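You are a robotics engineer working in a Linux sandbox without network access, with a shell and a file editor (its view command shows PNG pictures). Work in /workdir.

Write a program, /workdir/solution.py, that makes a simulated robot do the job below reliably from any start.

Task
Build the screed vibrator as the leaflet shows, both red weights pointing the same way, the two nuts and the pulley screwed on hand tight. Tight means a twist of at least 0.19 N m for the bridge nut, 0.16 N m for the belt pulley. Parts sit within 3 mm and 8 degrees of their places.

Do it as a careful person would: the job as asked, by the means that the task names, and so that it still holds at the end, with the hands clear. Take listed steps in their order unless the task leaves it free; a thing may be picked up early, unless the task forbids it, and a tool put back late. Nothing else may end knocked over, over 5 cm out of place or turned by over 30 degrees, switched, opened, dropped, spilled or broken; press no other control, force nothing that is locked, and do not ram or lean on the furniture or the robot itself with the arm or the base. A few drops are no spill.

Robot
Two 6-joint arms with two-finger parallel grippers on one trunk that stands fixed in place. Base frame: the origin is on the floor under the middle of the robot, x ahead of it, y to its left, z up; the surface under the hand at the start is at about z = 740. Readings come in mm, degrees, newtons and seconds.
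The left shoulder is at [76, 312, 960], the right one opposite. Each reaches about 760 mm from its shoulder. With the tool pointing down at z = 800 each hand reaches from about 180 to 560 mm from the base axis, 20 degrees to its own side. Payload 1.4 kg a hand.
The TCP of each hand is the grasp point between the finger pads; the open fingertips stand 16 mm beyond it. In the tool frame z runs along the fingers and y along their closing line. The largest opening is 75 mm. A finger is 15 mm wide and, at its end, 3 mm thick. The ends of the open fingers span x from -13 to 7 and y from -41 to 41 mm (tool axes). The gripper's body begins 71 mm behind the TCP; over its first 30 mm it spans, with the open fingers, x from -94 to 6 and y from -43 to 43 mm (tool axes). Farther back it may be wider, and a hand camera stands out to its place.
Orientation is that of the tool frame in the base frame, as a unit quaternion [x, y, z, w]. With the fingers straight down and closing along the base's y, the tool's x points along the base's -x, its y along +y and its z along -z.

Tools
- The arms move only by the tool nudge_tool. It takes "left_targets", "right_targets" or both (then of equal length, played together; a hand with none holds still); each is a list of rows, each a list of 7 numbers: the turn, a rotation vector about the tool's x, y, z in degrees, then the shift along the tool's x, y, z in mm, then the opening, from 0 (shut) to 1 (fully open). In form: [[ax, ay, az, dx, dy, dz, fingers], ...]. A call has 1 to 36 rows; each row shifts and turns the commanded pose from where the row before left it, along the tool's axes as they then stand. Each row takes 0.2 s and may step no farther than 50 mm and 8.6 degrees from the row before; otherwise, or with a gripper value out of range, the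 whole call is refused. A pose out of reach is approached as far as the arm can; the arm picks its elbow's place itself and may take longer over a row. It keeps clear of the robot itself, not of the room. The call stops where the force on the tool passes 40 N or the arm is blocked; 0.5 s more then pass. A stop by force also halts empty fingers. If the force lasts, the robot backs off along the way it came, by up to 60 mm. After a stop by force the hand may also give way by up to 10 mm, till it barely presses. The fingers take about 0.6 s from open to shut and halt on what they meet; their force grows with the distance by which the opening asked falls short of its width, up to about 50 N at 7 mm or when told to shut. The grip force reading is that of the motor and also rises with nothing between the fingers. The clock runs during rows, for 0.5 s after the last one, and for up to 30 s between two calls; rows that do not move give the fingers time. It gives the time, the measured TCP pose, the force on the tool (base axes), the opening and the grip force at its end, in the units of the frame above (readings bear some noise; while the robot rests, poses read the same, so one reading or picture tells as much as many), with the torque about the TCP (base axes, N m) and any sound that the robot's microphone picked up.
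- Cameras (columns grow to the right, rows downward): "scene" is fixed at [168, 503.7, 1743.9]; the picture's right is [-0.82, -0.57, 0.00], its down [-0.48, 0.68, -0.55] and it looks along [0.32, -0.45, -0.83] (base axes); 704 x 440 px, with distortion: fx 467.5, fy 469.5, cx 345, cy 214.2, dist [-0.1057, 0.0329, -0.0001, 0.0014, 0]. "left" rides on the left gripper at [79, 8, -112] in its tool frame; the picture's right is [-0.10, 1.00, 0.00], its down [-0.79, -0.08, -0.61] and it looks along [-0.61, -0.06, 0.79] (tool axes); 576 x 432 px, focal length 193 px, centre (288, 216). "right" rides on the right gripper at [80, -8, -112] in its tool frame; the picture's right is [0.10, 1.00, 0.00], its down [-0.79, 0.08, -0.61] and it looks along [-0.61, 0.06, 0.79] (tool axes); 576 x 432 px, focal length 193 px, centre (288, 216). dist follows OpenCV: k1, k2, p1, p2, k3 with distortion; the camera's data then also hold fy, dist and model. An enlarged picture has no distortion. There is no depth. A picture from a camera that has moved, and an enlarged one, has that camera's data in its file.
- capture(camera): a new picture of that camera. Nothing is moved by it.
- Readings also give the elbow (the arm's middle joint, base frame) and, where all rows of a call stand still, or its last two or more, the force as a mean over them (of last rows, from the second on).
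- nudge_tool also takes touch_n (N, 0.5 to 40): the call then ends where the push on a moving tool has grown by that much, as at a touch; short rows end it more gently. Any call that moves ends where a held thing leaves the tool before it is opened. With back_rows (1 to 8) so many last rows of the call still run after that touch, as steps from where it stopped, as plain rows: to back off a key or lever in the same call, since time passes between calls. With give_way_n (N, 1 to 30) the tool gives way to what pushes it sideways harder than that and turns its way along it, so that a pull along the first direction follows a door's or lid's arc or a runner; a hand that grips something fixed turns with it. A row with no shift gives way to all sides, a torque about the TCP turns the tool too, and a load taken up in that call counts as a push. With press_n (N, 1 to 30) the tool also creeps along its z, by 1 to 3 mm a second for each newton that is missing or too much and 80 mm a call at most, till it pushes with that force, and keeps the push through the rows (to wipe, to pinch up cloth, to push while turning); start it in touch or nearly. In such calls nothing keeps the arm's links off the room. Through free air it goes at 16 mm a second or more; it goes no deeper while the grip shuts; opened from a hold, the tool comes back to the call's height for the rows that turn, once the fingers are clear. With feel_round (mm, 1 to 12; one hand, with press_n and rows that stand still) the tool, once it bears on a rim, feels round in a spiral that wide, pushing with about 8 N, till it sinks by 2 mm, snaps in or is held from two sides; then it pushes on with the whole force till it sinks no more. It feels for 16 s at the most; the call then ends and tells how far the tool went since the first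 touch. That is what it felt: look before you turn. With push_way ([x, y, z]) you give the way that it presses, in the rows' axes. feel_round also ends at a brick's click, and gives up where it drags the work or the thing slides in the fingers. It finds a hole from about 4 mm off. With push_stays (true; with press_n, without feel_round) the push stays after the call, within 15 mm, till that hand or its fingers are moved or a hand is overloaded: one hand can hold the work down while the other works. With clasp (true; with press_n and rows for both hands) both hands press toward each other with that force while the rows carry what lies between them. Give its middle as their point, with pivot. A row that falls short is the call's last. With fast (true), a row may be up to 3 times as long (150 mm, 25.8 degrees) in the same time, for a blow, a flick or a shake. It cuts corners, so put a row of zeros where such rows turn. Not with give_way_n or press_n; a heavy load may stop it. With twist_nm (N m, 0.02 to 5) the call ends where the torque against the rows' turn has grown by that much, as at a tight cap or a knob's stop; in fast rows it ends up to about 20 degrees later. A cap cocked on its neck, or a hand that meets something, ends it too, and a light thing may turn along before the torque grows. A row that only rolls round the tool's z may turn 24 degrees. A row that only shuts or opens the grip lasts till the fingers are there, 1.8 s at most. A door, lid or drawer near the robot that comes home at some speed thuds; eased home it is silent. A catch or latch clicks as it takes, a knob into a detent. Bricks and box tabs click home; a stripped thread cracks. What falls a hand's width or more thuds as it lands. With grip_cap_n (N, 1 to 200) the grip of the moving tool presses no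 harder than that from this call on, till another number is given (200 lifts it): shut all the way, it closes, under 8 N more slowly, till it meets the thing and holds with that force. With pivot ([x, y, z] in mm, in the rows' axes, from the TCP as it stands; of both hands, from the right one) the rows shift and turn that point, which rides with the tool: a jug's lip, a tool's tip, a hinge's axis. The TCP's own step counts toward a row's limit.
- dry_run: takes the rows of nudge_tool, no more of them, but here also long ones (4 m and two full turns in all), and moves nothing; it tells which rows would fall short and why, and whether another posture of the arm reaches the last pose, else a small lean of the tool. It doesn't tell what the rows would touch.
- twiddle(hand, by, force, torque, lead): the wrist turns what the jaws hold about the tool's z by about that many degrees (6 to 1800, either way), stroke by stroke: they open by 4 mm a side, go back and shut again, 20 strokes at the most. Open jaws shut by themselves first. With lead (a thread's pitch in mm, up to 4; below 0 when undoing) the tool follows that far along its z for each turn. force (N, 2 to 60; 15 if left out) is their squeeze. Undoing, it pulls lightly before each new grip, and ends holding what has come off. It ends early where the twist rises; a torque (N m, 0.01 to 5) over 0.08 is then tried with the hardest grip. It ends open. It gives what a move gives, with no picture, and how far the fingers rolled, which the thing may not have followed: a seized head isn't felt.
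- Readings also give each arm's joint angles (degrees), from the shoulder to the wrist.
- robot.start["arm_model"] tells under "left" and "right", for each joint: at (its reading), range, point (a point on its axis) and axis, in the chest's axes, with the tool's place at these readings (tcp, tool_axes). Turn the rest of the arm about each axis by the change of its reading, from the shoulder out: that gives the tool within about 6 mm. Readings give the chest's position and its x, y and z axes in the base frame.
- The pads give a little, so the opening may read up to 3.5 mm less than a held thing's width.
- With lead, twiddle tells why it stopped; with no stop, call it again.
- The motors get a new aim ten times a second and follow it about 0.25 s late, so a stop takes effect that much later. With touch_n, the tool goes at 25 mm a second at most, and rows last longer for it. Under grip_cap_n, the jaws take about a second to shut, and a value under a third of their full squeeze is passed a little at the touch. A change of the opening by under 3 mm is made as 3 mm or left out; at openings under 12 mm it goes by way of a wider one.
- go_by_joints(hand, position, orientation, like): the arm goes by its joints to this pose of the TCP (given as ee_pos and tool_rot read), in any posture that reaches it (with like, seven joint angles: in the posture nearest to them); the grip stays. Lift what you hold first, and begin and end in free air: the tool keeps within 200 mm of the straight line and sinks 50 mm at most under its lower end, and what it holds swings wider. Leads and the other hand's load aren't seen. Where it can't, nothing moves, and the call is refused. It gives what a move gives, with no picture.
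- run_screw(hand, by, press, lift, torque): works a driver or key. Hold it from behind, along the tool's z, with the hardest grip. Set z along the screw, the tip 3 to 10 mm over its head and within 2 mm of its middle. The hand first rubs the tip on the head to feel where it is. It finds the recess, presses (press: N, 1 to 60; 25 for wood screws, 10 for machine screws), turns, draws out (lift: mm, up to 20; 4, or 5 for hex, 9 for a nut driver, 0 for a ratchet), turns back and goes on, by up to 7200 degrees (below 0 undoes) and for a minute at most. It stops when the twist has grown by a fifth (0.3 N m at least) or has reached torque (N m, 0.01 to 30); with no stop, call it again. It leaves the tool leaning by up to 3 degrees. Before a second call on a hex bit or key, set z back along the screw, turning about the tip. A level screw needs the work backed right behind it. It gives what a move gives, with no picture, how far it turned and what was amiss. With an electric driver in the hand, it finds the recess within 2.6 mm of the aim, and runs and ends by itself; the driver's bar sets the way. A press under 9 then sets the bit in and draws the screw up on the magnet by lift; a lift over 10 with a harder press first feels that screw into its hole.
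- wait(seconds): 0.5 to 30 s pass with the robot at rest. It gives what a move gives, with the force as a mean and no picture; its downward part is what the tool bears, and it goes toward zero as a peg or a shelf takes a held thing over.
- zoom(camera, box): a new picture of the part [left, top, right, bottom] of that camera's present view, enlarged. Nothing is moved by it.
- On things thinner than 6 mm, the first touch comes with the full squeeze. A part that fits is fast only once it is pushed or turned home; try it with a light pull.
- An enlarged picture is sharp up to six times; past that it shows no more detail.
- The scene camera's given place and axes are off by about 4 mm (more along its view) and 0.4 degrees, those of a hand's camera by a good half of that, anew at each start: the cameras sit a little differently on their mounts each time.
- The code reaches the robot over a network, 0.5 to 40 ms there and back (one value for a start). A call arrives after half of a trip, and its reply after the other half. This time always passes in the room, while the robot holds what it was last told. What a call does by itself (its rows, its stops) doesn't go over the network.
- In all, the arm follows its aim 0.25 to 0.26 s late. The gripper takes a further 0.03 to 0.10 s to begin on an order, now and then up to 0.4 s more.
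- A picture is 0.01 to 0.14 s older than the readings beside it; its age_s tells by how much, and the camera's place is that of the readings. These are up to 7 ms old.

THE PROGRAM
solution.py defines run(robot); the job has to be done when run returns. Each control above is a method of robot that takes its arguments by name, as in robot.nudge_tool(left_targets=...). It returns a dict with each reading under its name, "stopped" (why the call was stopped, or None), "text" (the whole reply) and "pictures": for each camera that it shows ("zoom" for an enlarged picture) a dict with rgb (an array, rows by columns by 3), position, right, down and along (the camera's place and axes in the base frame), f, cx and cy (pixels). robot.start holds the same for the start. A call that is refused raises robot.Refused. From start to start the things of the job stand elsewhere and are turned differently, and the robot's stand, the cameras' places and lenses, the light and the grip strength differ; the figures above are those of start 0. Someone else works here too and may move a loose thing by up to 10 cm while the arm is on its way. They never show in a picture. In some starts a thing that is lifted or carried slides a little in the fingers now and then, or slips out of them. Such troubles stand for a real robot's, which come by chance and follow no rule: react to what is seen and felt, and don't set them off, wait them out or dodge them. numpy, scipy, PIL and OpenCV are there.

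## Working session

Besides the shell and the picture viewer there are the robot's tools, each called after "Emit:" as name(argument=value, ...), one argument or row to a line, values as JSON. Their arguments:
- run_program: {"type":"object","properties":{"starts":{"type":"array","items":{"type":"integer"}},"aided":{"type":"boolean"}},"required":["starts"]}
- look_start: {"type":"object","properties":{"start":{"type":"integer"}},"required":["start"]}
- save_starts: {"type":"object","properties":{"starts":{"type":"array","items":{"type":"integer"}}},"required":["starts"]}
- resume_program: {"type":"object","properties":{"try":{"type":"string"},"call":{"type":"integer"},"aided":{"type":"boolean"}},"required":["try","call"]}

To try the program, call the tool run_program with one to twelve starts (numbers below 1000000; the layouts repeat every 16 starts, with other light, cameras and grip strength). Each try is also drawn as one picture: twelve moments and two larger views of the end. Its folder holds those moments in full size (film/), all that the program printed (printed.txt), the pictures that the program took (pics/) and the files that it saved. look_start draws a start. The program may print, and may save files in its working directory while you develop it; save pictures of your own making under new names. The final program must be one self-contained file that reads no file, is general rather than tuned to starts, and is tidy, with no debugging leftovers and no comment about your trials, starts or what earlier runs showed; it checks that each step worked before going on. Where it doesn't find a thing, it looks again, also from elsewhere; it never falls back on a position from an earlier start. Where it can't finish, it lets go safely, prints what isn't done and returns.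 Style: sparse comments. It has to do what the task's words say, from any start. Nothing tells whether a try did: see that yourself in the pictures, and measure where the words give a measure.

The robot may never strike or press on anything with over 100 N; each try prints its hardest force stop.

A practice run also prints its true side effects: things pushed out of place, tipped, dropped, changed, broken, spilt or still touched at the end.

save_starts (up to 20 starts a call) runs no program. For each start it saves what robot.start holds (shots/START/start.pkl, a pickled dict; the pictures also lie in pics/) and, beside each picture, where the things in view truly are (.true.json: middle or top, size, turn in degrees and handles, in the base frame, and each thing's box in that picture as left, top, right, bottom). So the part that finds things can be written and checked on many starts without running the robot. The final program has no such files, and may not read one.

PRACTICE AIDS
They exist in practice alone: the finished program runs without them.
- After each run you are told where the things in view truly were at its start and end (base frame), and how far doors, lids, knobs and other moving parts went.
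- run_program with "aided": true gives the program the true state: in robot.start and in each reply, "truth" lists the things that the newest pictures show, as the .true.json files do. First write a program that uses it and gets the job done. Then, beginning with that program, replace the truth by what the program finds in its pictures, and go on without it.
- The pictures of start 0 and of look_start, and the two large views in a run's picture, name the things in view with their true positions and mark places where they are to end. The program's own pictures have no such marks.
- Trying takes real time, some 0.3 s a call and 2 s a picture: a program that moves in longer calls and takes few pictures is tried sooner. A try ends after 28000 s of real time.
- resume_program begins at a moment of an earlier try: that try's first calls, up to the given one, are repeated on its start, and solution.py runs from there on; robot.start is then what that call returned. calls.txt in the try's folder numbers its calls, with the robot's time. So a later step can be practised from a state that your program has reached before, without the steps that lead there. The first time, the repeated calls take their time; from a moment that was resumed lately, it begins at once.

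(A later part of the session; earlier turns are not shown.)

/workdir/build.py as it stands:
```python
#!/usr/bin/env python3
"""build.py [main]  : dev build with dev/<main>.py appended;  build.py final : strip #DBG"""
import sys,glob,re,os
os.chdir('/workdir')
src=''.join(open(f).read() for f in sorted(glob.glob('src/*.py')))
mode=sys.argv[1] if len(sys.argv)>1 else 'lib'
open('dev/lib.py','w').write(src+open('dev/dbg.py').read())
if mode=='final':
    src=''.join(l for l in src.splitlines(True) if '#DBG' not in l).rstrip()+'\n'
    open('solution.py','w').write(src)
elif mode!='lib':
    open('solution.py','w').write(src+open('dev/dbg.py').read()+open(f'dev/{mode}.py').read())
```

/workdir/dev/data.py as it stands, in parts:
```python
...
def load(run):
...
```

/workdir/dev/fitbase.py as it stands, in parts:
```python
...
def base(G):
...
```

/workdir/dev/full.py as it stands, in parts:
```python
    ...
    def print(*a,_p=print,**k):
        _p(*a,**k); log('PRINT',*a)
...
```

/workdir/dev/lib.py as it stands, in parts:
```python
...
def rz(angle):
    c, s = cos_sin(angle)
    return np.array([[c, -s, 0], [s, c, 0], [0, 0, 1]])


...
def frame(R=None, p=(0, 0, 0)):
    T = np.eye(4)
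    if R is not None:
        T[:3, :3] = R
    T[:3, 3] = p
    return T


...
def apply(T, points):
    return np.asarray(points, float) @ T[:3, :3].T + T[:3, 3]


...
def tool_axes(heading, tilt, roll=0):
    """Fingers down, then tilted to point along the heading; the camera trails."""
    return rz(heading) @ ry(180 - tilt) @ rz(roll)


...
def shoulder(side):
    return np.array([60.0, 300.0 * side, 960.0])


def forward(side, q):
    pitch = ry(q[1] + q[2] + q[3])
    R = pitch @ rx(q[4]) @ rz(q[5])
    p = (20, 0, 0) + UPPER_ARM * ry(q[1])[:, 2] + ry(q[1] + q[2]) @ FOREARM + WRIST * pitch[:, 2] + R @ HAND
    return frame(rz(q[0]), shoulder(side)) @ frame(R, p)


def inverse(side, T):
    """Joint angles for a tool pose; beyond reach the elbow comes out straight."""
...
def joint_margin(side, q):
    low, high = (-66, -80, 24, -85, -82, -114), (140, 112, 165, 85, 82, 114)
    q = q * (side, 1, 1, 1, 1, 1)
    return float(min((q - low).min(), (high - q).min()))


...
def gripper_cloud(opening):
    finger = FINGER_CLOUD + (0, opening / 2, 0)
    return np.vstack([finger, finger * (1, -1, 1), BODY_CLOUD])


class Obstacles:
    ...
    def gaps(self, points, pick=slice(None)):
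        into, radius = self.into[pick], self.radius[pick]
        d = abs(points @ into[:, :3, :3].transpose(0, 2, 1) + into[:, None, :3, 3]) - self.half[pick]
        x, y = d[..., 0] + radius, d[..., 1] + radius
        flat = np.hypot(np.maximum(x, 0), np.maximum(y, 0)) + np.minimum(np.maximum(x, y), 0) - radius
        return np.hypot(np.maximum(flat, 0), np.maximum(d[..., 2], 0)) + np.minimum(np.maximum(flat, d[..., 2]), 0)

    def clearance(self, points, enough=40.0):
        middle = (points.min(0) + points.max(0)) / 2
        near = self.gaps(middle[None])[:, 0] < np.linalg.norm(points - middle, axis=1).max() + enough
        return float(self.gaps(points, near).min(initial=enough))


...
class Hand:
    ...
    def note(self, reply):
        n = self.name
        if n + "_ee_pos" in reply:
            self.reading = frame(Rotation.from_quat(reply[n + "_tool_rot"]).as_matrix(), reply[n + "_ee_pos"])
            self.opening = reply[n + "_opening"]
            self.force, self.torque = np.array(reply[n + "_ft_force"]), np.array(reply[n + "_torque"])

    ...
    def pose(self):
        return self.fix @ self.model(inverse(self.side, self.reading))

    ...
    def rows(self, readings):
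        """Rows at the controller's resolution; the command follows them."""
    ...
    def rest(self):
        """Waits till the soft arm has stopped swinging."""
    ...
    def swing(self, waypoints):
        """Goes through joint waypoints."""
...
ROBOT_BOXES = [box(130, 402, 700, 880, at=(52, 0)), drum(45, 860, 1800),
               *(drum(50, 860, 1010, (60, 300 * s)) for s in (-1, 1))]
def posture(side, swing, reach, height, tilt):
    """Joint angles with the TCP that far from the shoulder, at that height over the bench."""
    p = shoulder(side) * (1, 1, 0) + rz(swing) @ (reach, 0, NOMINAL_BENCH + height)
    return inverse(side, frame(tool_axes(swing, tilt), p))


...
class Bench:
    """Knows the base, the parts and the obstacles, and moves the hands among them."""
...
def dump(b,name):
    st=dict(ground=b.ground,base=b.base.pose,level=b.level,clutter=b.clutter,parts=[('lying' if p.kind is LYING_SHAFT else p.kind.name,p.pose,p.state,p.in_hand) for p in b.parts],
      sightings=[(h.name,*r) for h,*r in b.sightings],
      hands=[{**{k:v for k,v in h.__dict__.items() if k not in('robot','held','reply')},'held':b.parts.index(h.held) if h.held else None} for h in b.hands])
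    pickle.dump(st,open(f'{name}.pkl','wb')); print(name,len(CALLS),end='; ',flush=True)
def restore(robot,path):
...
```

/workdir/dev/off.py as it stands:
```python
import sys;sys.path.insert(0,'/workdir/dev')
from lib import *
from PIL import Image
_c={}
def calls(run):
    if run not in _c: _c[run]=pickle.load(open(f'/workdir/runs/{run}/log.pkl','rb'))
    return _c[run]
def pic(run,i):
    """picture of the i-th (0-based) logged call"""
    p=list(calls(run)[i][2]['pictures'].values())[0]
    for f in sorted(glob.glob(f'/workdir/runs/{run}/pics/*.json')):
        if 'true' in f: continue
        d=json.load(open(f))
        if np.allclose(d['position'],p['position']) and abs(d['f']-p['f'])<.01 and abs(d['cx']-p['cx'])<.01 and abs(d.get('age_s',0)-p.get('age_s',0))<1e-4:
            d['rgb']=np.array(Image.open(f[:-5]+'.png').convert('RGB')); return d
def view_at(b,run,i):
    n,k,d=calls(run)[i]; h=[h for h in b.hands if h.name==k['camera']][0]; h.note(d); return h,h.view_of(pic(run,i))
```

```bash
cd /workdir; cat > dev/m8.py <<'E'
import re
def run(robot):
    b=Bench(robot); h=b.hands[1]; rng=np.random.default_rng(0); O=Obstacles(ROBOT_BOXES,0); out=[]; shown=0
    h.swing([posture(-1,0,330,300,15)]); h.rest()
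    while len(out)<420:
        a=rng.uniform(-125,62); 
        R=tool_axes(a+rng.uniform(-40,40),rng.uniform(-16,40),rng.uniform(-90,90))
        p=shoulder(-1)*(1,1,0)+rz(a)@(rng.uniform(170,400),0,rng.choice([750,760,790,850,930]))
        T=frame(R,p); P=apply(T,gripper_cloud(60)); g=O.clearance(P,99)
        q=inverse(-1,T)
        if not -12<g<45 or joint_margin(-1,q)<2: continue
        q0=inverse(-1,h.command); qm=posture(-1,q[0],330,300,15)
        path=[forward(-1,q0+(qm-q0)*s) for s in (.25,.5,.75,1)]+[forward(-1,qm+(q-qm)*s) for s in (.2,.4,.6,.8,1)]
        c=h.command; h.jaws=60; rows=h.rows(path); h.command=c
        try: r=robot.dry_run(right_targets=rows)
        except robot.Refused as e: print(e); continue
        if shown<3 and 'body' in r['text']: print(r['text'][-500:]); shown+=1
        out.append((T,g,r['text']))
    pickle.dump(out,open('dry.pkl','wb'))
E
python3 build.py m8
```

```text
(no output)
```

Emit:
run_program(
  starts=[0],
)

```text
start 0: the program ran to its end; ended at 7 s after 422 calls; force stops 0; side effects: none; picture: runs/050_start0/film.png
truly, at the start (base frame, mm): sealed bearing middle [527.0, 433.0, 746.0], turned -153.0 degrees; vibrator shaft middle [502.0, 280.0, 791.0], turned -90.0 degrees; eccentric weight middle [395.0, 4.0, 749.0], turned -145.0 degrees; brass spacer middle [337.0, 166.0, 746.0], turned -17.0 degrees; eccentric weight middle [433.0, -167.0, 749.0], turned 69.0 degrees; sealed bearing middle [712.0, 381.0, 746.0], turned 69.0 degrees; bearing bridge middle [572.0, -321.0, 747.0], turned 118.0 degrees; bridge nut middle [421.0, 115.0, 746.0], turned 77.0 degrees; bridge nut middle [514.0, 329.0, 746.0], turned 152.0 degrees; belt pulley middle [401.0, -424.0, 750.0],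 turned -50.0 degrees
truly, at the end (base frame, mm): sealed bearing middle [527.0, 433.0, 746.0], turned -153.0 degrees; vibrator shaft middle [502.0, 280.0, 791.0], turned -90.0 degrees; eccentric weight middle [395.0, 4.0, 749.0], turned -145.0 degrees; brass spacer middle [337.0, 166.0, 746.0], turned -17.0 degrees; eccentric weight middle [433.0, -167.0, 749.0], turned 69.0 degrees; sealed bearing middle [712.0, 381.0, 746.0], turned 69.0 degrees; bearing bridge middle [572.0, -321.0, 747.0], turned 118.0 degrees; bridge nut middle [421.0, 115.0, 746.0], turned 77.0 degrees; bridge nut middle [514.0, 329.0, 746.0], turned 152.0 degrees; belt pulley middle [401.0, -424.0, 750.0], turned -50.0 degrees
right hand would fall short: row 9 (row 9: the arm would meet the robot's body; short by 25.0 mm and 1.0 degrees; no clear posture reaches the last pose from here; it does with the tool turned by [-11.0, 10.0, -2.0] degrees about the base axes)
right hand would fall short: row 9 (row 9: the arm would meet the robot's body; short by 22.0 mm and 1.0 degrees; no clear posture reaches the last pose from here; it does with the tool turned by [11.0, 10.0, -3.0] degrees about the base axes)
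right hand would fall short: row 9 (row 9: the arm would meet the robot's body; short by 56.0 mm and 5.0 degrees; no clear posture reaches the last pose from here; it does with the tool turned by [24.0, 13.0, -13.0] degrees about the base axes)
```

```bash
cd /workdir/dev; cat > t24.py <<'E'
from off import *
D=pickle.load(open('../runs/050_start0/dry.pkl','rb'))
O=Obstacles(ROBOT_BOXES,0); rows=[]
for T,g,t in D:
    P=apply(T,gripper_cloud(60)); G=O.gaps(P); j=np.unravel_index(G.argmin(),G.shape)
    bad="body" in t and 'row 9' in t; other='fall short' in t and not bad
    rows.append((j[0],round(g),bad,other,P[j[1]].round(),gripper_cloud(60)[j[1]].round()))
import collections
for name,sel in (('front',lambda r:r[0]==0 and r[4][0]>175 and r[4][1]>-390),('side',lambda r:r[0]==0 and r[4][1]<-395),('top',lambda r:r[0]==0 and r[4][0]<=175 and r[4][1]>=-395),('mast',lambda r:r[0]==1),('shoulder',lambda r:r[0]>1)):
    R=sorted([r for r in rows if sel(r) and not r[3]],key=lambda r:r[1])
    print(name,' '.join(f"{r[1]}{'X' if r[2] else ''}" for r in R))
print(sum(r[3] for r in rows))
for r in sorted([r for r in rows if r[2]],key=lambda r:-r[1])[:22]: print(r)
E
python3 t24.py
```

```text
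front -6 -5 -5 -4 -3 -3 -3 -3 -2 -2 -2 -2 -2 -1 -1 0 0 0 0 1 1 1 1 1 2 2 2 3 3 4 4 5 6 6 7 7 8 8 8 8 9 9 9 10 10 11 11 12 12 12 13 13 13 13 14 14 14 14 14 15 15 15 16 17 17 17 17 18 18 18 18 19 19 19 20 21 22 22 22 23 23 23 23 24 24 24 25 25 26 26 26 26 26 26 26 26 27 27 27 27 27 27 28 28 28 29 29 29 29 30 30 31 33 33 33 33 33 34 34 35 35 36 36 36 36 36 37 37 37 37 38 38 38 39 39 40 40 40 40 40 40 40 41 41 41 41 41 42 42 42 42 43 43 43 44 45
side -6 -6X -5X -4X -3X -3X -3X -3X -2X -2 -1X 0X 0X 1X 1X 2X 2 2X 2 3 3 3X 3X 4X 4 4X 4X 4X 5X 6 6X 7X 7X 8 8 8 8X 9 9 9X 10X 10 10 10 11X 11X 11X 12 12 12 13 13 13 13 14 14 14X 14 14X 15 15X 16 17 18 19 19X 19 19 19 20 20 20X 21X 21X 21 22 23 23 23 23 24X 24X 25 25 25X 25 25 26X 26 26 26 26 28 28 29 29 30 30 30 30 30 30 30 31 31 31 31 31 32 32 33 33 35 35 35 35 36 37 37 37 37 38 38 38 39 39 39 40 40 40 40 40 41 41 41 41 41 41 42 42 42 42 42 43 43 43 43 43 43 44 44 44 44 44 44 44 44 45 45
top -12 -12 -12 -11 -11 -11X -11 -11 -11 -10X -10X -9X -9X -9 -9X -9 -9 -9X -9 -8 -8X -8 -7X -7 -7 -7X -7X -6 -6 -6 -5 -4 -4 -4 -4 -4X -3 -1 0 0 1 4 5 5X 10 11 18 20 26 27 31 31 33 33 34 34 35 35 38
mast 
shoulder -10X -9X -8 -3X 0 3 9 9 10 13 13 16 16 16 17 18 18 18 19 20 22 24 24 25 26 26 28 32 32 32 32 32 33 34 35 37 39 41 43 44 44 44
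0
(np.int64(0), 26, True, False, array([ 187., -428.,  806.]), array([-61.,  59., -55.]))
(np.int64(0), 25, True, False, array([  -8., -427.,  869.]), array([ 100.,  -22., -138.]))
(np.int64(0), 24, True, False, array([ 155., -426.,  794.]), array([  6., -59., -55.]))
(np.int64(0), 24, True, False, array([  -4., -426.,  810.]), array([  6., -59., -55.]))
(np.int64(0), 21, True, False, array([  14., -423.,  827.]), array([ 100.,  -22., -138.]))
(np.int64(0), 21, True, False, array([  40., -423.,  871.]), array([ 100.,  -22., -138.]))
(np.int64(0), 20, True, False, array([  43., -402.,  900.]), array([  86.,    7., -106.]))
(np.int64(0), 19, True, False, array([ 159., -421.,  856.]), array([ 100.,  -22., -106.]))
(np.int64(0), 15, True, False, array([  -7., -416.,  884.]), array([ 100.,   22., -106.]))
(np.int64(0), 14, True, False, array([ 172., -416.,  837.]), array([  6., -30.,  15.]))
(np.int64(0), 14, True, False, array([  35., -416.,  863.]), array([ 100.,  -22., -138.]))
(np.int64(0), 11, True, False, array([  44., -409.,  889.]), array([ 100.,   22., -106.]))
(np.int64(0), 11, True, False, array([  90., -413.,  863.]), array([ 100.,  -22., -138.]))
(np.int64(0), 11, True, False, array([ 180., -411.,  887.]), array([-26.,  48., -37.]))
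(np.int64(0), 10, True, False, array([ -81., -412.,  807.]), array([-49., -59., -55.]))
(np.int64(0), 9, True, False, array([  57., -411.,  812.]), array([ 100.,   22., -138.]))
(np.int64(0), 8, True, False, array([  19., -410.,  845.]), array([  6.,  59., -55.]))
(np.int64(0), 7, True, False, array([ 132., -409.,  872.]), array([ 100.,  -22., -138.]))
(np.int64(0), 7, True, False, array([ 164., -409.,  870.]), array([ 100.,  -22., -138.]))
(np.int64(0), 6, True, False, array([ 144., -408.,  881.]), array([  6., -59., -55.]))
(np.int64(0), 5, True, False, array([ 108., -407.,  831.]), array([ 100.,  -22., -138.]))
(np.int64(0), 5, True, False, array([ -13., -360.,  885.]), array([ 100.,   22., -106.]))
```

```bash
cd /workdir/dev; cat > t25.py <<'E'
from off import *
run='048_start26'; b=restore(None,f'/workdir/runs/{run}/c2.pkl'); C=calls(run)
h=b.hands[1]; h.note(C[288][2]); print(h.reading[:3,3], inverse(-1,h.reading).round(0))
h2=b.hands[1]; q1=inverse(-1,frame(Rotation.from_quat(C[446][2]['right_tool_rot']).as_matrix(),C[446][2]['right_ee_pos'])); print(q1.round(0))
print([(bx[0][:3,3].round(),np.round(bx[1])) for bx in b.clutter if bx[0][0,3]<700 and bx[0][1,3]<0])
print(b.base.pose[:3,3],[(p.kind.name,p.state,p.pose[:3,3].round()) for p in b.parts])
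E
python3 t25.py; ls ../runs/048_start26/k | head -30
```

```text
[ 396.3 -330.3  882.2] [ -6.  10. 116.  35.   0.   4.]
[-13.  41.  69.  78.  -4.  27.]
[(array([  326., -1110.,   860.]), array([ 21.,  15., 120.])), (array([  338., -1092.,   860.]), array([ 45.,  15., 120.])), (array([  341., -1074.,   860.]), array([ 60.,  15., 120.])), (array([  365., -1056.,   860.]), array([ 90.,  15., 120.])), (array([  362., -1038.,   860.]), array([ 99.,  15., 120.])), (array([  368., -1020.,   860.]), array([ 99.,  15., 120.])), (array([  374., -1002.,   860.]), array([ 93.,  15., 120.])), (array([ 374., -984.,  860.]), array([ 75.,  15., 120.])), (array([ 380., -966.,  860.]), array([ 63.,  15., 120.])), (array([ 374., -948.,  860.]), array([ 45.,  15., 120.])), (array([ 368., -930.,  860.]), array([ 21.,  15., 120.])), (array([ 632., -804.,  860.]), array([135.,  15., 120.])), (array([ 632., -786.,  860.]), array([147.,  15., 120.])), (array([ 629., -768.,  860.]), array([162.,  15., 120.])), (array([ 629., -750.,  860.]), array([174.,  15., 120.])), (array([ 626., -732.,  860.]), array([189.,  15., 120.])), (array([ 623., -714.,  860.]), array([204.,  15., 120.])), (array([ 620., -696.,  860.]), array([213.,  15., 120.])), (array([ 617., -678.,  860.]), array([228.,  15., 120.])), (array([ 623., -660.,  860.]), array([228.,  15., 120.])), (array([ 635., -642.,  860.]), array([222.,  15., 120.])), (array([ 650., -624.,  860.]), array([219.,  15., 120.])), (array([ 665., -606.,  860.]), array([210.,  15., 120.])), (array([ 677., -588.,  860.]), array([204.,  15., 120.])), (array([ 692., -570.,  860.]), array([195.,  15., 120.])), (array([ 692., -444.,  860.]), array([ 51.,  15., 120.])), (array([ 695., -426.,  860.]), array([ 30.,  15., 120.])), (array([ 698., -411.,  860.]), array([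 15.,  12., 120.]))]
[ 412.75 -328.57  740.2 ] [('nut', 'loose', array([526.,  48., 740.])), ('nut', 'loose', array([529., -22., 740.])), ('block', 'loose', array([ 607., -241.,  740.])), ('bearing', 'loose', array([698.,  48., 740.])), ('spacer', 'loose', array([ 493., -176.,  740.])), ('shaft', 'fitted', array([ 414., -329.,  758.])), ('bridge', 'loose', array([ 478., -469.,  740.])), ('bearing', 'fitted', array([ 412., -328.,  760.])), ('pulley', 'loose', array([ 117., -575.,  740.])), ('weight', 'loose', array([ 152., -458.,  740.])), ('weight', 'loose', array([ 271., -629.,  740.]))]
0013_fingers.jpg
0014_base.jpg
0017_base.jpg
0020_base.jpg
0023_base.jpg
0026_base.jpg
0029_base.jpg
0032_base.jpg
0038_fingers.jpg
0039_base.jpg
0042_base.jpg
0045_base.jpg
0050_blob.jpg
0051_around.jpg
0051_blob.jpg
0056_blob.jpg
0057_blob.jpg
0058_blob.jpg
0059_around.jpg
0059_blob.jpg
0062_around.jpg
0066_around.jpg
0069_around.jpg
0073_around.jpg
0073_blob.jpg
0077_blob.jpg
0078_around.jpg
0078_blob.jpg
0082_around.jpg
0082_blob.jpg
```

View /workdir/runs/048_start26/film/03_302s.png

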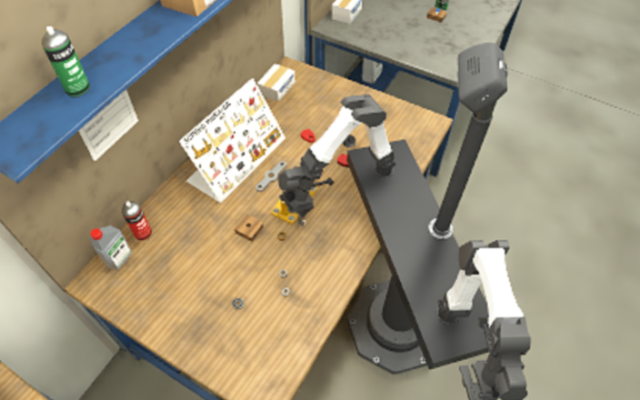

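```bash
cd /workdir; for r in runs/047* runs/048*; do echo "== $(basename $r)"; awk '/DONE 5/{f=1} /DONE 7/{f=0} f' $r/log.txt | awk '/DONE 6/{print last; g=1} /\] shaft /{last=$0} g' | grep "\] shaft \|right shaft\|sink\|gauge\|PRINT" | sed -e 's/^\[[0-9]* [0-9]*s\] //' -e 's/shaft \([0-9.]*\) [0-9.]* \[.*top \(\[[^]]*\]\).*/S\2/' -e 's/sink bridge [^ ]* \([^ ]*\) \[[^]]*\] \[[^ ]* *[^ ]* *[^ ]* *\([0-9.-]*\) *\].*/k\1:\2/' -e 's/gauge bridge \([^ ]*\) [^ ]* \[.* \([0-9.-]\+\) *\] \[.*/G\2/' -e 's/right shaft.*/R/' -e 's/  */ /g' | uniq | tr '\n' ' ' | cut -c1-330; echo; done
```

```text
== 047_start16
S[-6.28 2.18] S[-6.22 2.73] R S[-1.53 0.63] PRINT bridge: the bridge cannot be fitted as it sits in the fingers S[-1.62 0.62] R S[-0.78 0.29] k-1.15: S[-1.05 -0.52] G0.44 PRINT c7 863 

== 047_start17

== 047_start18
S[-5.08 3.25] S[-4.8 3.56] R S[-4.74 3.28] R S[-4.82 3.33] PRINT bridge: the bridge is not in the fingers S[-4.8 3.44] R S[-2.75 2.03] R S[-0.37 0.34] k-0.48: S[-0.14 0.79] G0.59 PRINT c7 907 

== 047_start20

== 047_start21
S[-0.46 -0.01] S[-0.45 0.19] k-0.1:-0.09 S[-0.56 0.42] G0.74 PRINT c7 579 

== 047_start22
S[ 4.74 -2.46] S[ 4.94 -1.94] R S[ 1.76 -1.28] R S[ 1.62 -1.1 ] k-0.46:-0.03 S[0.42 0.3 ] G0.62 PRINT c7 1012 

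== 047_start23
S[-4.69 2.14] S[-4.7 2.26] R S[-3.74 2.31] R S[-1.03 0.49] k18.88: k-1.17: S[-0.68 -0.45] G0.49 PRINT c7 744 

== 047_start24
S[-5.98 -3. ] S[-5.93 -3.72] R S[-7.27 -5.33] R S[-2.35 -1.56] k8.68:-0.34 k9.21:-0.18 k9.12:-0.73 k9.17:-0.08 S[-0.44 -1.13] G0.51 PRINT c7 941 

== 047_start25
S[-0.61 -0.24] S[-0.4 -0.41] PRINT bridge: there is no room to take the bridge S[-0.4 -0.4] PRINT bridge: there is no room to take the bridge S[-0.39 -0.38] k-0.43: S[-0.54 -0.59] G0.52 PRINT c7 1137 

== 047_start27
S[-6.32 1.76] S[-6.32 2.15] R S[-1.55 0.46] k-1.5:0.06 S[-0.45 0.24] G0.86 PRINT c7 681 

== 047_start29
S[-5.98 -3.45] S[-5.84 -3.85] R S[-1.21 -1.31] R S[-0.75 -0.92] k0.06:-0.05 S[ 0.05 -0.73] G0.7 PRINT c7 937 

== 047_start31
S[-5.57 -3.18] S[-5.77 -3.04] R S[-5.67 -3.01] R S[-5.67 -2.94] k8.84: k9.98: k9.8: k9.71: S[-0.73 0.08] G0.78 PRINT c7 722 

== 048_start17
S[ 1.15 -5.81] k4: k9.5: k15.0: k20.5: S[ 0.51 -1.34] G0.9 PRINT c7 772 

== 048_start19
S[-4.71 2.36] k4: k9.5: k15.0: k20.5:-3.86 S[-1.35 0.08] G1.2 PRINT c7 676 

== 048_start20
S[-1.2 1.14] k4:8.75 k4:0.04 S[-1.21 0.15] G0.75 PRINT c7 1266 

== 048_start21
S[-0.11 -5.94] k4: k9.5: k15.0: k20.5: k26.0: S[-8.51 3.19] G8.65 R S[-0.25 -1.27] G0.6 PRINT c7 676 

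== 048_start26
S[ 6.36 -2.94] k4:9.39 k9.5: k15.0: k20.5: k26.0: S[ 0.23 -0.8 ] G0.35 PRINT c7 829 

== 048_start28
S[-4.55 -3.36] PRINT bridge: the bridge is not where it was k4: k9.5: k15.0: k20.5: k26.0:-5. S[-0.42 -1.2 ] G0.55 PRINT c7 737 

== 048_start30

== 048_start31
S[-5.89 -3.25] k4: k9.5: k15.0: k20.5: k26.0: S[-5.18 -3.09] G7.08 G6.86 PRINT bridge: the bridge is not seen at its place S[-4.97 -2.76] G9.64 G9.77 PRINT bridge: the bridge is not seen at its place S[2.43 2.57] G9.63 G9.56 PRINT bridge: the bridge is not seen at its place S[-4.96 -2.57] G9.63 G9.62 PRINT bridge: the bridge is 

== 048_start32
S[-4.67 3.3 ] k4:11.09 k9.5:8.8 k15.0: k20.5: k26.0: S[-1.3 0.11] G0.43 PRINT c7 725 

== 048_start34
S[-3.29 2.06] k4: k9.5: k15.0: k20.5: k26.0:-3.66 S[-0.08 0.9 ] G0.7 PRINT c7 731 

== 048_start38
S[ 0.54 -5.39] PRINT bridge: there is no room to take the bridge k4: k9.5: k15.0: k20.5:-3.62 S[ 0.59 -1.07] G1.09 PRINT c7 828 

== 048_start41
S[-4.84 1.96] PRINT bridge: the bridge could not be brought within reach k4:9.98 k9.5:9.8 k15.0: k20.5: k26.0:7.76 S[ 8.27 -2.69] G7.05 G6.33 PRINT bridge: the bridge is not seen at its place S[-3.1 0.03] G9.48 G9.8 PRINT bridge: the bridge is not seen at its place S[-4.93 2.51] G9.57 G9.71 PRINT bridge: the bridge is not seen a
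```

```bash
cd /workdir; grep -h "PRINT" runs/04[5-8]*/log.txt | grep -v "PRINT c[0-9]\|time" | sed -e 's/^.*PRINT //' -e 's/^[a-z ]*: //' | sort | uniq -c | sort -rn; grep "slipped\|not in the fingers\|askew" runs/04[5-8]*/log.txt | cut -c6-140
```

```text
     19 the bridge is not seen at its place
     16 the shaft does not go home
     14 the bridge does not go on
     12 the weight is not where it was
     11 there is no place to put the nut down
      9 not found: bearing
      8 the hand does not come to rest at its aim
      4 there is no clear way for the arm
      4 the nut is not where it was
      4 the arm was stopped on its way
      4 not found: pulley
      4 GAVE UP the bridge could not be fitted
      3 there is no room to take the bridge
      3 the spacer is not where it was
      3 the nut cannot be fitted as it sits in the fingers
      3 the fingers did not get around the pulley
      3 the bearing is not where it was
      2 the weight slipped out
      2 the spacer does not go on
      2 the pulley is not where it was
      2 the pulley cannot be fitted as it sits in the fingers
      2 the bridge slipped out
      2 the arm was stopped
      2 GAVE UP the shaft could not be fitted
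      1 there is no room to take the spacer
      1 there is no room to take the bearing
      1 the weight could not be brought within reach
      1 the upper weight is not seen at its place
      1 the shaft sits askew in the fingers
      1 the second nut is not seen at its place
      1 the lower bearing is not seen at its place
      1 the first nut does not go on
      1 the fingers missed the second nut
      1 the fingers did not get around the nut
      1 the fingers did not get around the bearing
      1 the bridge is not where it was
      1 the bridge is not in the fingers
      1 the bridge could not be brought within reach
      1 the bridge cannot be fitted as it sits in the fingers
      1 the bearing slipped out
      1 GAVE UP the second nut could not be fitted
      1 GAVE UP the pulley could not be fitted
      1 GAVE UP the lower bearing could not be fitted
      1 GAVE UP the first nut could not be fitted
046_start0/log.txt:[932 1074s] PRINT bridge: the bridge slipped out
046_start3/log.txt:[416 430s] PRINT bridge: the bridge slipped out
047_start18/log.txt:[273 380s] PRINT lower weight: the weight slipped out
047_start18/log.txt:[759 857s] PRINT bridge: the bridge is not in the fingers
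047_start25/log.txt:[204 298s] PRINT shaft: the shaft sits askew in the fingers
047_start29/log.txt:[537 613s] PRINT upper weight: the weight slipped out
048_start30/log.txt:[139 264s] PRINT lower bearing: the bearing slipped out
```

```bash
cd /workdir; for x in 046_start0:932 046_start3:416 047_start18:273 047_start18:759 047_start25:204 047_start29:537 048_start30:139; do r=${x%:*}; n=${x#*:}; echo "== $x"; grep -v "orient\|swinging\|  try" runs/$r/log.txt | grep -B3 -A4 "^\[$n .*PRINT" | cut -c1-150; done
```

```text
== 046_start0:932
[927 1060s] sink bridge 1.2 9.75 [-0.01 -0.06  9.74] [0.02 0.81 0.32]
[929 1067s] PRINT bridge: the bridge does not go on
[932 1074s] stopped right stopped in row 14 (right hand): the held thing left the tool; the commanded pose is now the measured one
[932 1074s] PRINT bridge: the bridge slipped out
[938 1080s] blob [ 391.26 -200.89  750.13] 107.19 bridge 1.0
[938 1080s] plan bridge [ 411.41 -191.49] right fit 17.3 gap 7.0 tilt 36.0 to [517.92  41.35] 0.0
[940 1083s] sight bridge 13 0.98 1.0 [-0.59  1.17 -1.21]
[943 1084s] sight bridge 6 0.97 1.0 [-0.47  0.26 -0.08]
== 046_start3:416
[412 426s] grip error [-0.24  0.53  0.69] [0.01 0.04 0.2 ]
[415 429s] held bridge 0.95 0.87 [ 0.36 -0.03  0.71] [ 1.27 -0.13  0.  ] 53.3
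[416 430s] stopped right stopped in row 3 (right hand): the held thing left the tool; the commanded pose is now the measured one
[416 430s] PRINT bridge: the bridge slipped out
[422 435s] blob [ 411.76 -504.6   749.37] 107.96 bridge 1.0
[422 435s] plan bridge [ 429.27 -517.49] right fit 24.46 gap 7.0 tilt 22.0 to [ 513.16 -106.94] 0.0
[424 437s] sight bridge 13 0.99 0.97 [ 0.26  1.81 -0.49]
[427 438s] sight bridge 6 0.98 0.99 [-0.11  0.93 -0.03]
== 047_start18:273
[267 372s] grip error [ 0.83 -0.19 -0.09] [ 0.06 -0.25  0.07]
[272 375s] held weight 0.91 0.85 [-0.27  0.93  0.51] [0.29 0.82 0.07] 47.7
[273 380s] stopped right stopped in row 25 (right hand): the held thing left the tool; the commanded pose is now the measured one
[273 380s] PRINT lower weight: the weight slipped out
[280 386s] blob [334.43 -63.57 748.6 ] 43.04 weight 0.99
[280 386s] plan weight [336.13 -64.53] left fit 28.12 gap 7.0 tilt 29.0 to [521.22 255.27] 0.0
[285 393s] sight weight 13 0.94 1.0 [-3.27 -0.86  2.32]
[290 395s] sight weight 6 0.91 1.0 [-0.53 -0.02  0.15]
== 047_start18:759
[734 842s] sight bridge 13 0.93 1.0 [-0.79  0.23  1.88]
[737 844s] sight bridge 6 0.87 1.0 [ 0.29  1.42 -0.25]
[754 852s] grip error [-0.37 -0.3  -2.03] [-0.24 -0.11 -0.19]
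[759 857s] PRINT bridge: the bridge is not in the fingers
[760 857s] stopped left stopped in row 1 (left hand): the held thing left the tool; the commanded pose is now the measured one
[766 863s] blob [652.28 127.29 748.6 ] 103.99 bridge 0.99
[770 866s] shaft 0.76 0.84 [-0.    0.    0.11] [-2.07 -2.89 -0.  ] top [-4.8   3.44] yaw 35.99
[776 870s] aim [ 0.81 -3.8  -1.9 ] [ 0.09 -0.04 -0.5 ]
== 047_start25:204
[187 289s] sight shaft 6 0.89 0.5 [ 0.16 -0.24  0.08]
[200 295s] grip error [1.42 0.51 2.29] [ 0.   -0.37 -0.24]
[204 298s] held shaft 0.39 0.83 [-2.22  0.07 -0.38] [0.04 1.95 0.04] 18.5
[204 298s] PRINT shaft: the shaft sits askew in the fingers
[209 304s] held shaft 0.76 0.83 [-0.84 -0.31  0.09] [-0.16  0.25 -0.38] 18.5
[217 311s] put down shaft [ 402.2  -118.93  739.95] 29.98
[218 313s] plan shaft [ 402.2  -118.93] right fit 30.87 gap 7.0 tilt 22.0 to [ 524.3 -110.8] 0.0
[222 315s] sight shaft 13 0.78 1.0 [ 1.01 -1.09 -0.71]
== 047_start29:537
[527 608s] sight weight 6 0.92 1.0 [0.05 1.68 0.35]
[535 611s] grip error [ 0.35 -0.55  0.6 ] [-0.2  -0.31  0.03]
[537 613s] stopped right stopped in row 5 (right hand): the held thing left the tool; the commanded pose is now the measured one
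[537 613s] PRINT upper weight: the weight slipped out
[544 619s] blob [ 404.2  -397.57  749.8 ] 41.72 weight 0.96
[544 619s] plan weight [ 406.76 -396.54] right fit 24.41 gap 7.0 tilt 36.0 to [523.77 -40.77] 0.0
[547 622s] sight weight 13 0.99 1.0 [-0.58  0.91 -3.11]
[556 627s] sight weight 6 0.94 1.0 [-0.13  0.68  0.38]
== 048_start30:139
[135 258s] held bearing 0.74 0.93 [-0.06  0.    0.02] [-0.13  0.07  0.  ] 38.8
[138 262s] aim [-0.87 -2.28 -1.22] [ 0.07 -0.25  0.03]
[139 264s] stopped left stopped in row 10 (left hand): the held thing left the tool; the commanded pose is now the measured one
[139 264s] PRINT lower bearing: the bearing slipped out
[168 288s] blob [598.52 -41.16 749.65] 14.51 shaft 0.32
[172 294s] blob [174.98 559.16 749.65] 22.34 bridge 0.1
[173 297s] blob [192.78 559.54 749.65] 17.16 shaft 0.08
[174 300s] blob [211.37 546.03 749.65] 15.87 shaft 0.07
```

```bash
cd /workdir; for x in 048_start17 047_start16; do echo "== $x"; grep -v "orient\|swinging\|  try" runs/$x/log.txt | grep -B6 -A4 "cannot be fitted" | cut -c1-160; done | head -60; grep -B3 -A1 "no room to take" runs/04[78]*/log.txt | cut -c6-190 | grep -v orient | head -30
```

```text
== 048_start17
[1104 1551s] plan nut [317.44  -0.59] right fit 9.4 gap 7.0 tilt 29.0 to [572.84 -49.56] 60
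[1108 1559s] sight nut 13 1.0 1.0 [-0.4   7.24  1.81]
[1115 1562s] sight nut 6 1.0 1.0 [-0.17 -0.01 -0.3 ]
[1121 1566s] grip error [-0.07  0.16  0.56] [ 0.23 -0.06 -0.06]
[1125 1570s] held nut 0.88 0.79 [-0.01 -0.28 -0.16] [0.05 0.57 0.13] 23.0
[1131 1578s] held nut 0.82 0.8 [0.   0.03 0.02] [0.27 0.04 0.01] 23.0
[1131 1578s] PRINT second nut: the nut cannot be fitted as it sits in the fingers
[1136 1587s] held nut 0.87 0.79 [-0.02  0.05 -0.03] [ 0.01 -0.02 -0.09] 23.0
[1146 1599s] put down nut [317.71 -20.37 740.42] -60.05
[1147 1600s] plan nut [317.71 -20.37] right fit 8.97 gap 7.0 tilt 29.0 to [572.84 -49.56] 60
[1150 1602s] sight nut 13 1.0 1.0 [0.25 0.13 1.47]
--
[1563 2118s] plan pulley [ 414.18 -332.29] right fit 23.49 gap 7.0 tilt 29.0 to [ 570.23 -121.52] 120
[1566 2122s] sight pulley 13 0.8 1.0 [-1.29 -2.79 -2.01]
[1573 2126s] sight pulley 6 0.83 1.0 [-0.02 -0.01 -0.  ]
[1577 2129s] grip error [ 0.8  -0.26 -0.12] [-0.1  -0.08  0.13]
[1581 2135s] held pulley 0.85 0.97 [-0.93 -0.04 -0.31] [-0.4   0.39  0.  ] 55.4
[1587 2148s] held pulley 0.8 0.98 [1.26 0.08 0.14] [ 0.3  -6.18  0.  ] 55.4
[1587 2148s] PRINT pulley: the pulley cannot be fitted as it sits in the fingers
[1592 2164s] held pulley 0.84 0.98 [ 0.06 -0.01  0.09] [-0.05 -0.29 -0.  ] 55.4
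[1610 2184s] put down pulley [ 415.92 -401.39  740.42] -10.22
[1611 2186s] plan pulley [ 415.92 -401.39] right fit 22.26 gap 7.0 tilt 36.0 to [ 570.23 -121.52] 120
[1614 2187s] sight pulley 13 0.77 1.0 [ 0.77  0.59 -1.54]
[1620 2191s] sight pulley 6 0.8 1.0 [ 0.02 -0.33 -0.21]
[1625 2194s] grip error [-0.59 -0.02 -0.61] [0.01 0.06 0.04]
[1629 2198s] held pulley 0.85 0.97 [-0.66 -0.07 -0.1 ] [-0.67  0.3   0.  ] 55.4
[1635 2211s] held pulley 0.85 0.97 [ 0.16 -0.01  0.02] [-0.03 -0.53 -0.  ] 55.4
[1635 2211s] PRINT pulley: the pulley cannot be fitted as it sits in the fingers
[1640 2222s] held pulley 0.84 0.97 [0.18 0.04 0.32] [ 0.08 -1.3   0.  ] 55.4
[1648 2233s] put down pulley [ 417.89 -401.07  740.42] -10.2
[1649 2234s] plan pulley [ 417.89 -401.07] right fit 22.27 gap 7.0 tilt 36.0 to [ 570.23 -121.52] 120
[1652 2235s] sight pulley 13 0.76 1.0 [ 0.53  0.63 -1.67]
== 047_start16
[727 796s] plan bridge [ 561.09 -334.65] right fit 20.94 gap 7.0 tilt 29.0 to [517.37  41.64] 0.0
[731 803s] sight bridge 13 1.0 0.98 [-1.97  0.49 -1.99]
[744 809s] sight bridge 6 1.0 1.0 [-0.15  1.16 -0.64]
[749 811s] grip error [0.3  0.29 0.56] [-0.08 -0.22  0.05]
[753 816s] held bridge 0.99 0.89 [ 0.59 -0.11  0.72] [ 1.07  0.27 -0.02] 53.5
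[758 826s] held bridge 0.94 0.89 [ 0.   -0.03 -0.03] [-0.09  0.01 -0.  ] 53.5
[758 826s] PRINT bridge: the bridge cannot be fitted as it sits in the fingers
[764 835s] held bridge 0.97 0.89 [0.03 0.01 0.04] [ 0.05 -0.01 -0.01] 53.5
[777 849s] put down bridge [ 421.36 -198.17  739.57] -135.0
[783 857s] shaft 0.71 0.78 [ 0.    0.   -0.04] [-0.37 -0.98 -0.  ] top [-1.62  0.62] yaw 31.71
[790 862s] aim [-6.65 -3.25 -0.98] [ 0.07  0.6  -0.18]
047_start25/log.txt-[978 1124s] plan bridge [ 644.64 -315.38] right move 42.66 gap 7.0 tilt 48.0 to [ 440. -350.] 0.0
047_start25/log.txt-[981 1127s] sight bridge 13 0.32 1.0 [12.27 -7.81  0.9 ]
047_start25/log.txt-[982 1128s] sight bridge 40 1.0 0.85 [ 10.44 -31.27   0.3 ]
047_start25/log.txt:[982 1128s] PRINT bridge: there is no room to take the bridge

047_start25/log.txt-[1011 1150s] plan bridge [ 641.79 -314.41] right move 41.6 gap 7.0 tilt 42.0 to [ 440. -350.] 0.0
047_start25/log.txt-[1014 1152s] sight bridge 13 0.29 1.0 [11.09 -7.35  1.57]
047_start25/log.txt-[1015 1153s] sight bridge 40 1.0 0.88 [ 10.17 -24.05   0.5 ]
047_start25/log.txt:[1015 1154s] PRINT bridge: there is no room to take the bridge

048_start17/log.txt-[409 564s] swinging 0.54 0.0
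048_start17/log.txt-[412 567s] sight spacer 13 0.73 1.0 [ 0.73  1.9  -0.79]
048_start17/log.txt:[412 567s] PRINT spacer: there is no room to take the spacer
048_start17/log.txt-[415 569s] plan spacer [ 673.54 -163.76] right fit 4.66 gap 7.0 tilt 36.0 to [ 568.27 -121.22] 0.0

048_start38/log.txt-[715 987s] DONE 6 upper bearing
048_start38/log.txt-[715 987s] plan bridge [ 673.05 -372.32] right fit 12.8 gap 7.0 tilt 36.0 to [ 526.4  -106.47] 0.0
048_start38/log.txt-[718 990s] sight bridge 13 0.83 1.0 [ 0.86 -1.55 -0.03]
048_start38/log.txt:[718 990s] PRINT bridge: there is no room to take the bridge
048_start38/log.txt-[721 993s] plan bridge [ 673.05 -372.32] right move 51.09 gap 7.0 tilt 36.0 to [ 440. -350.] 0.0
```

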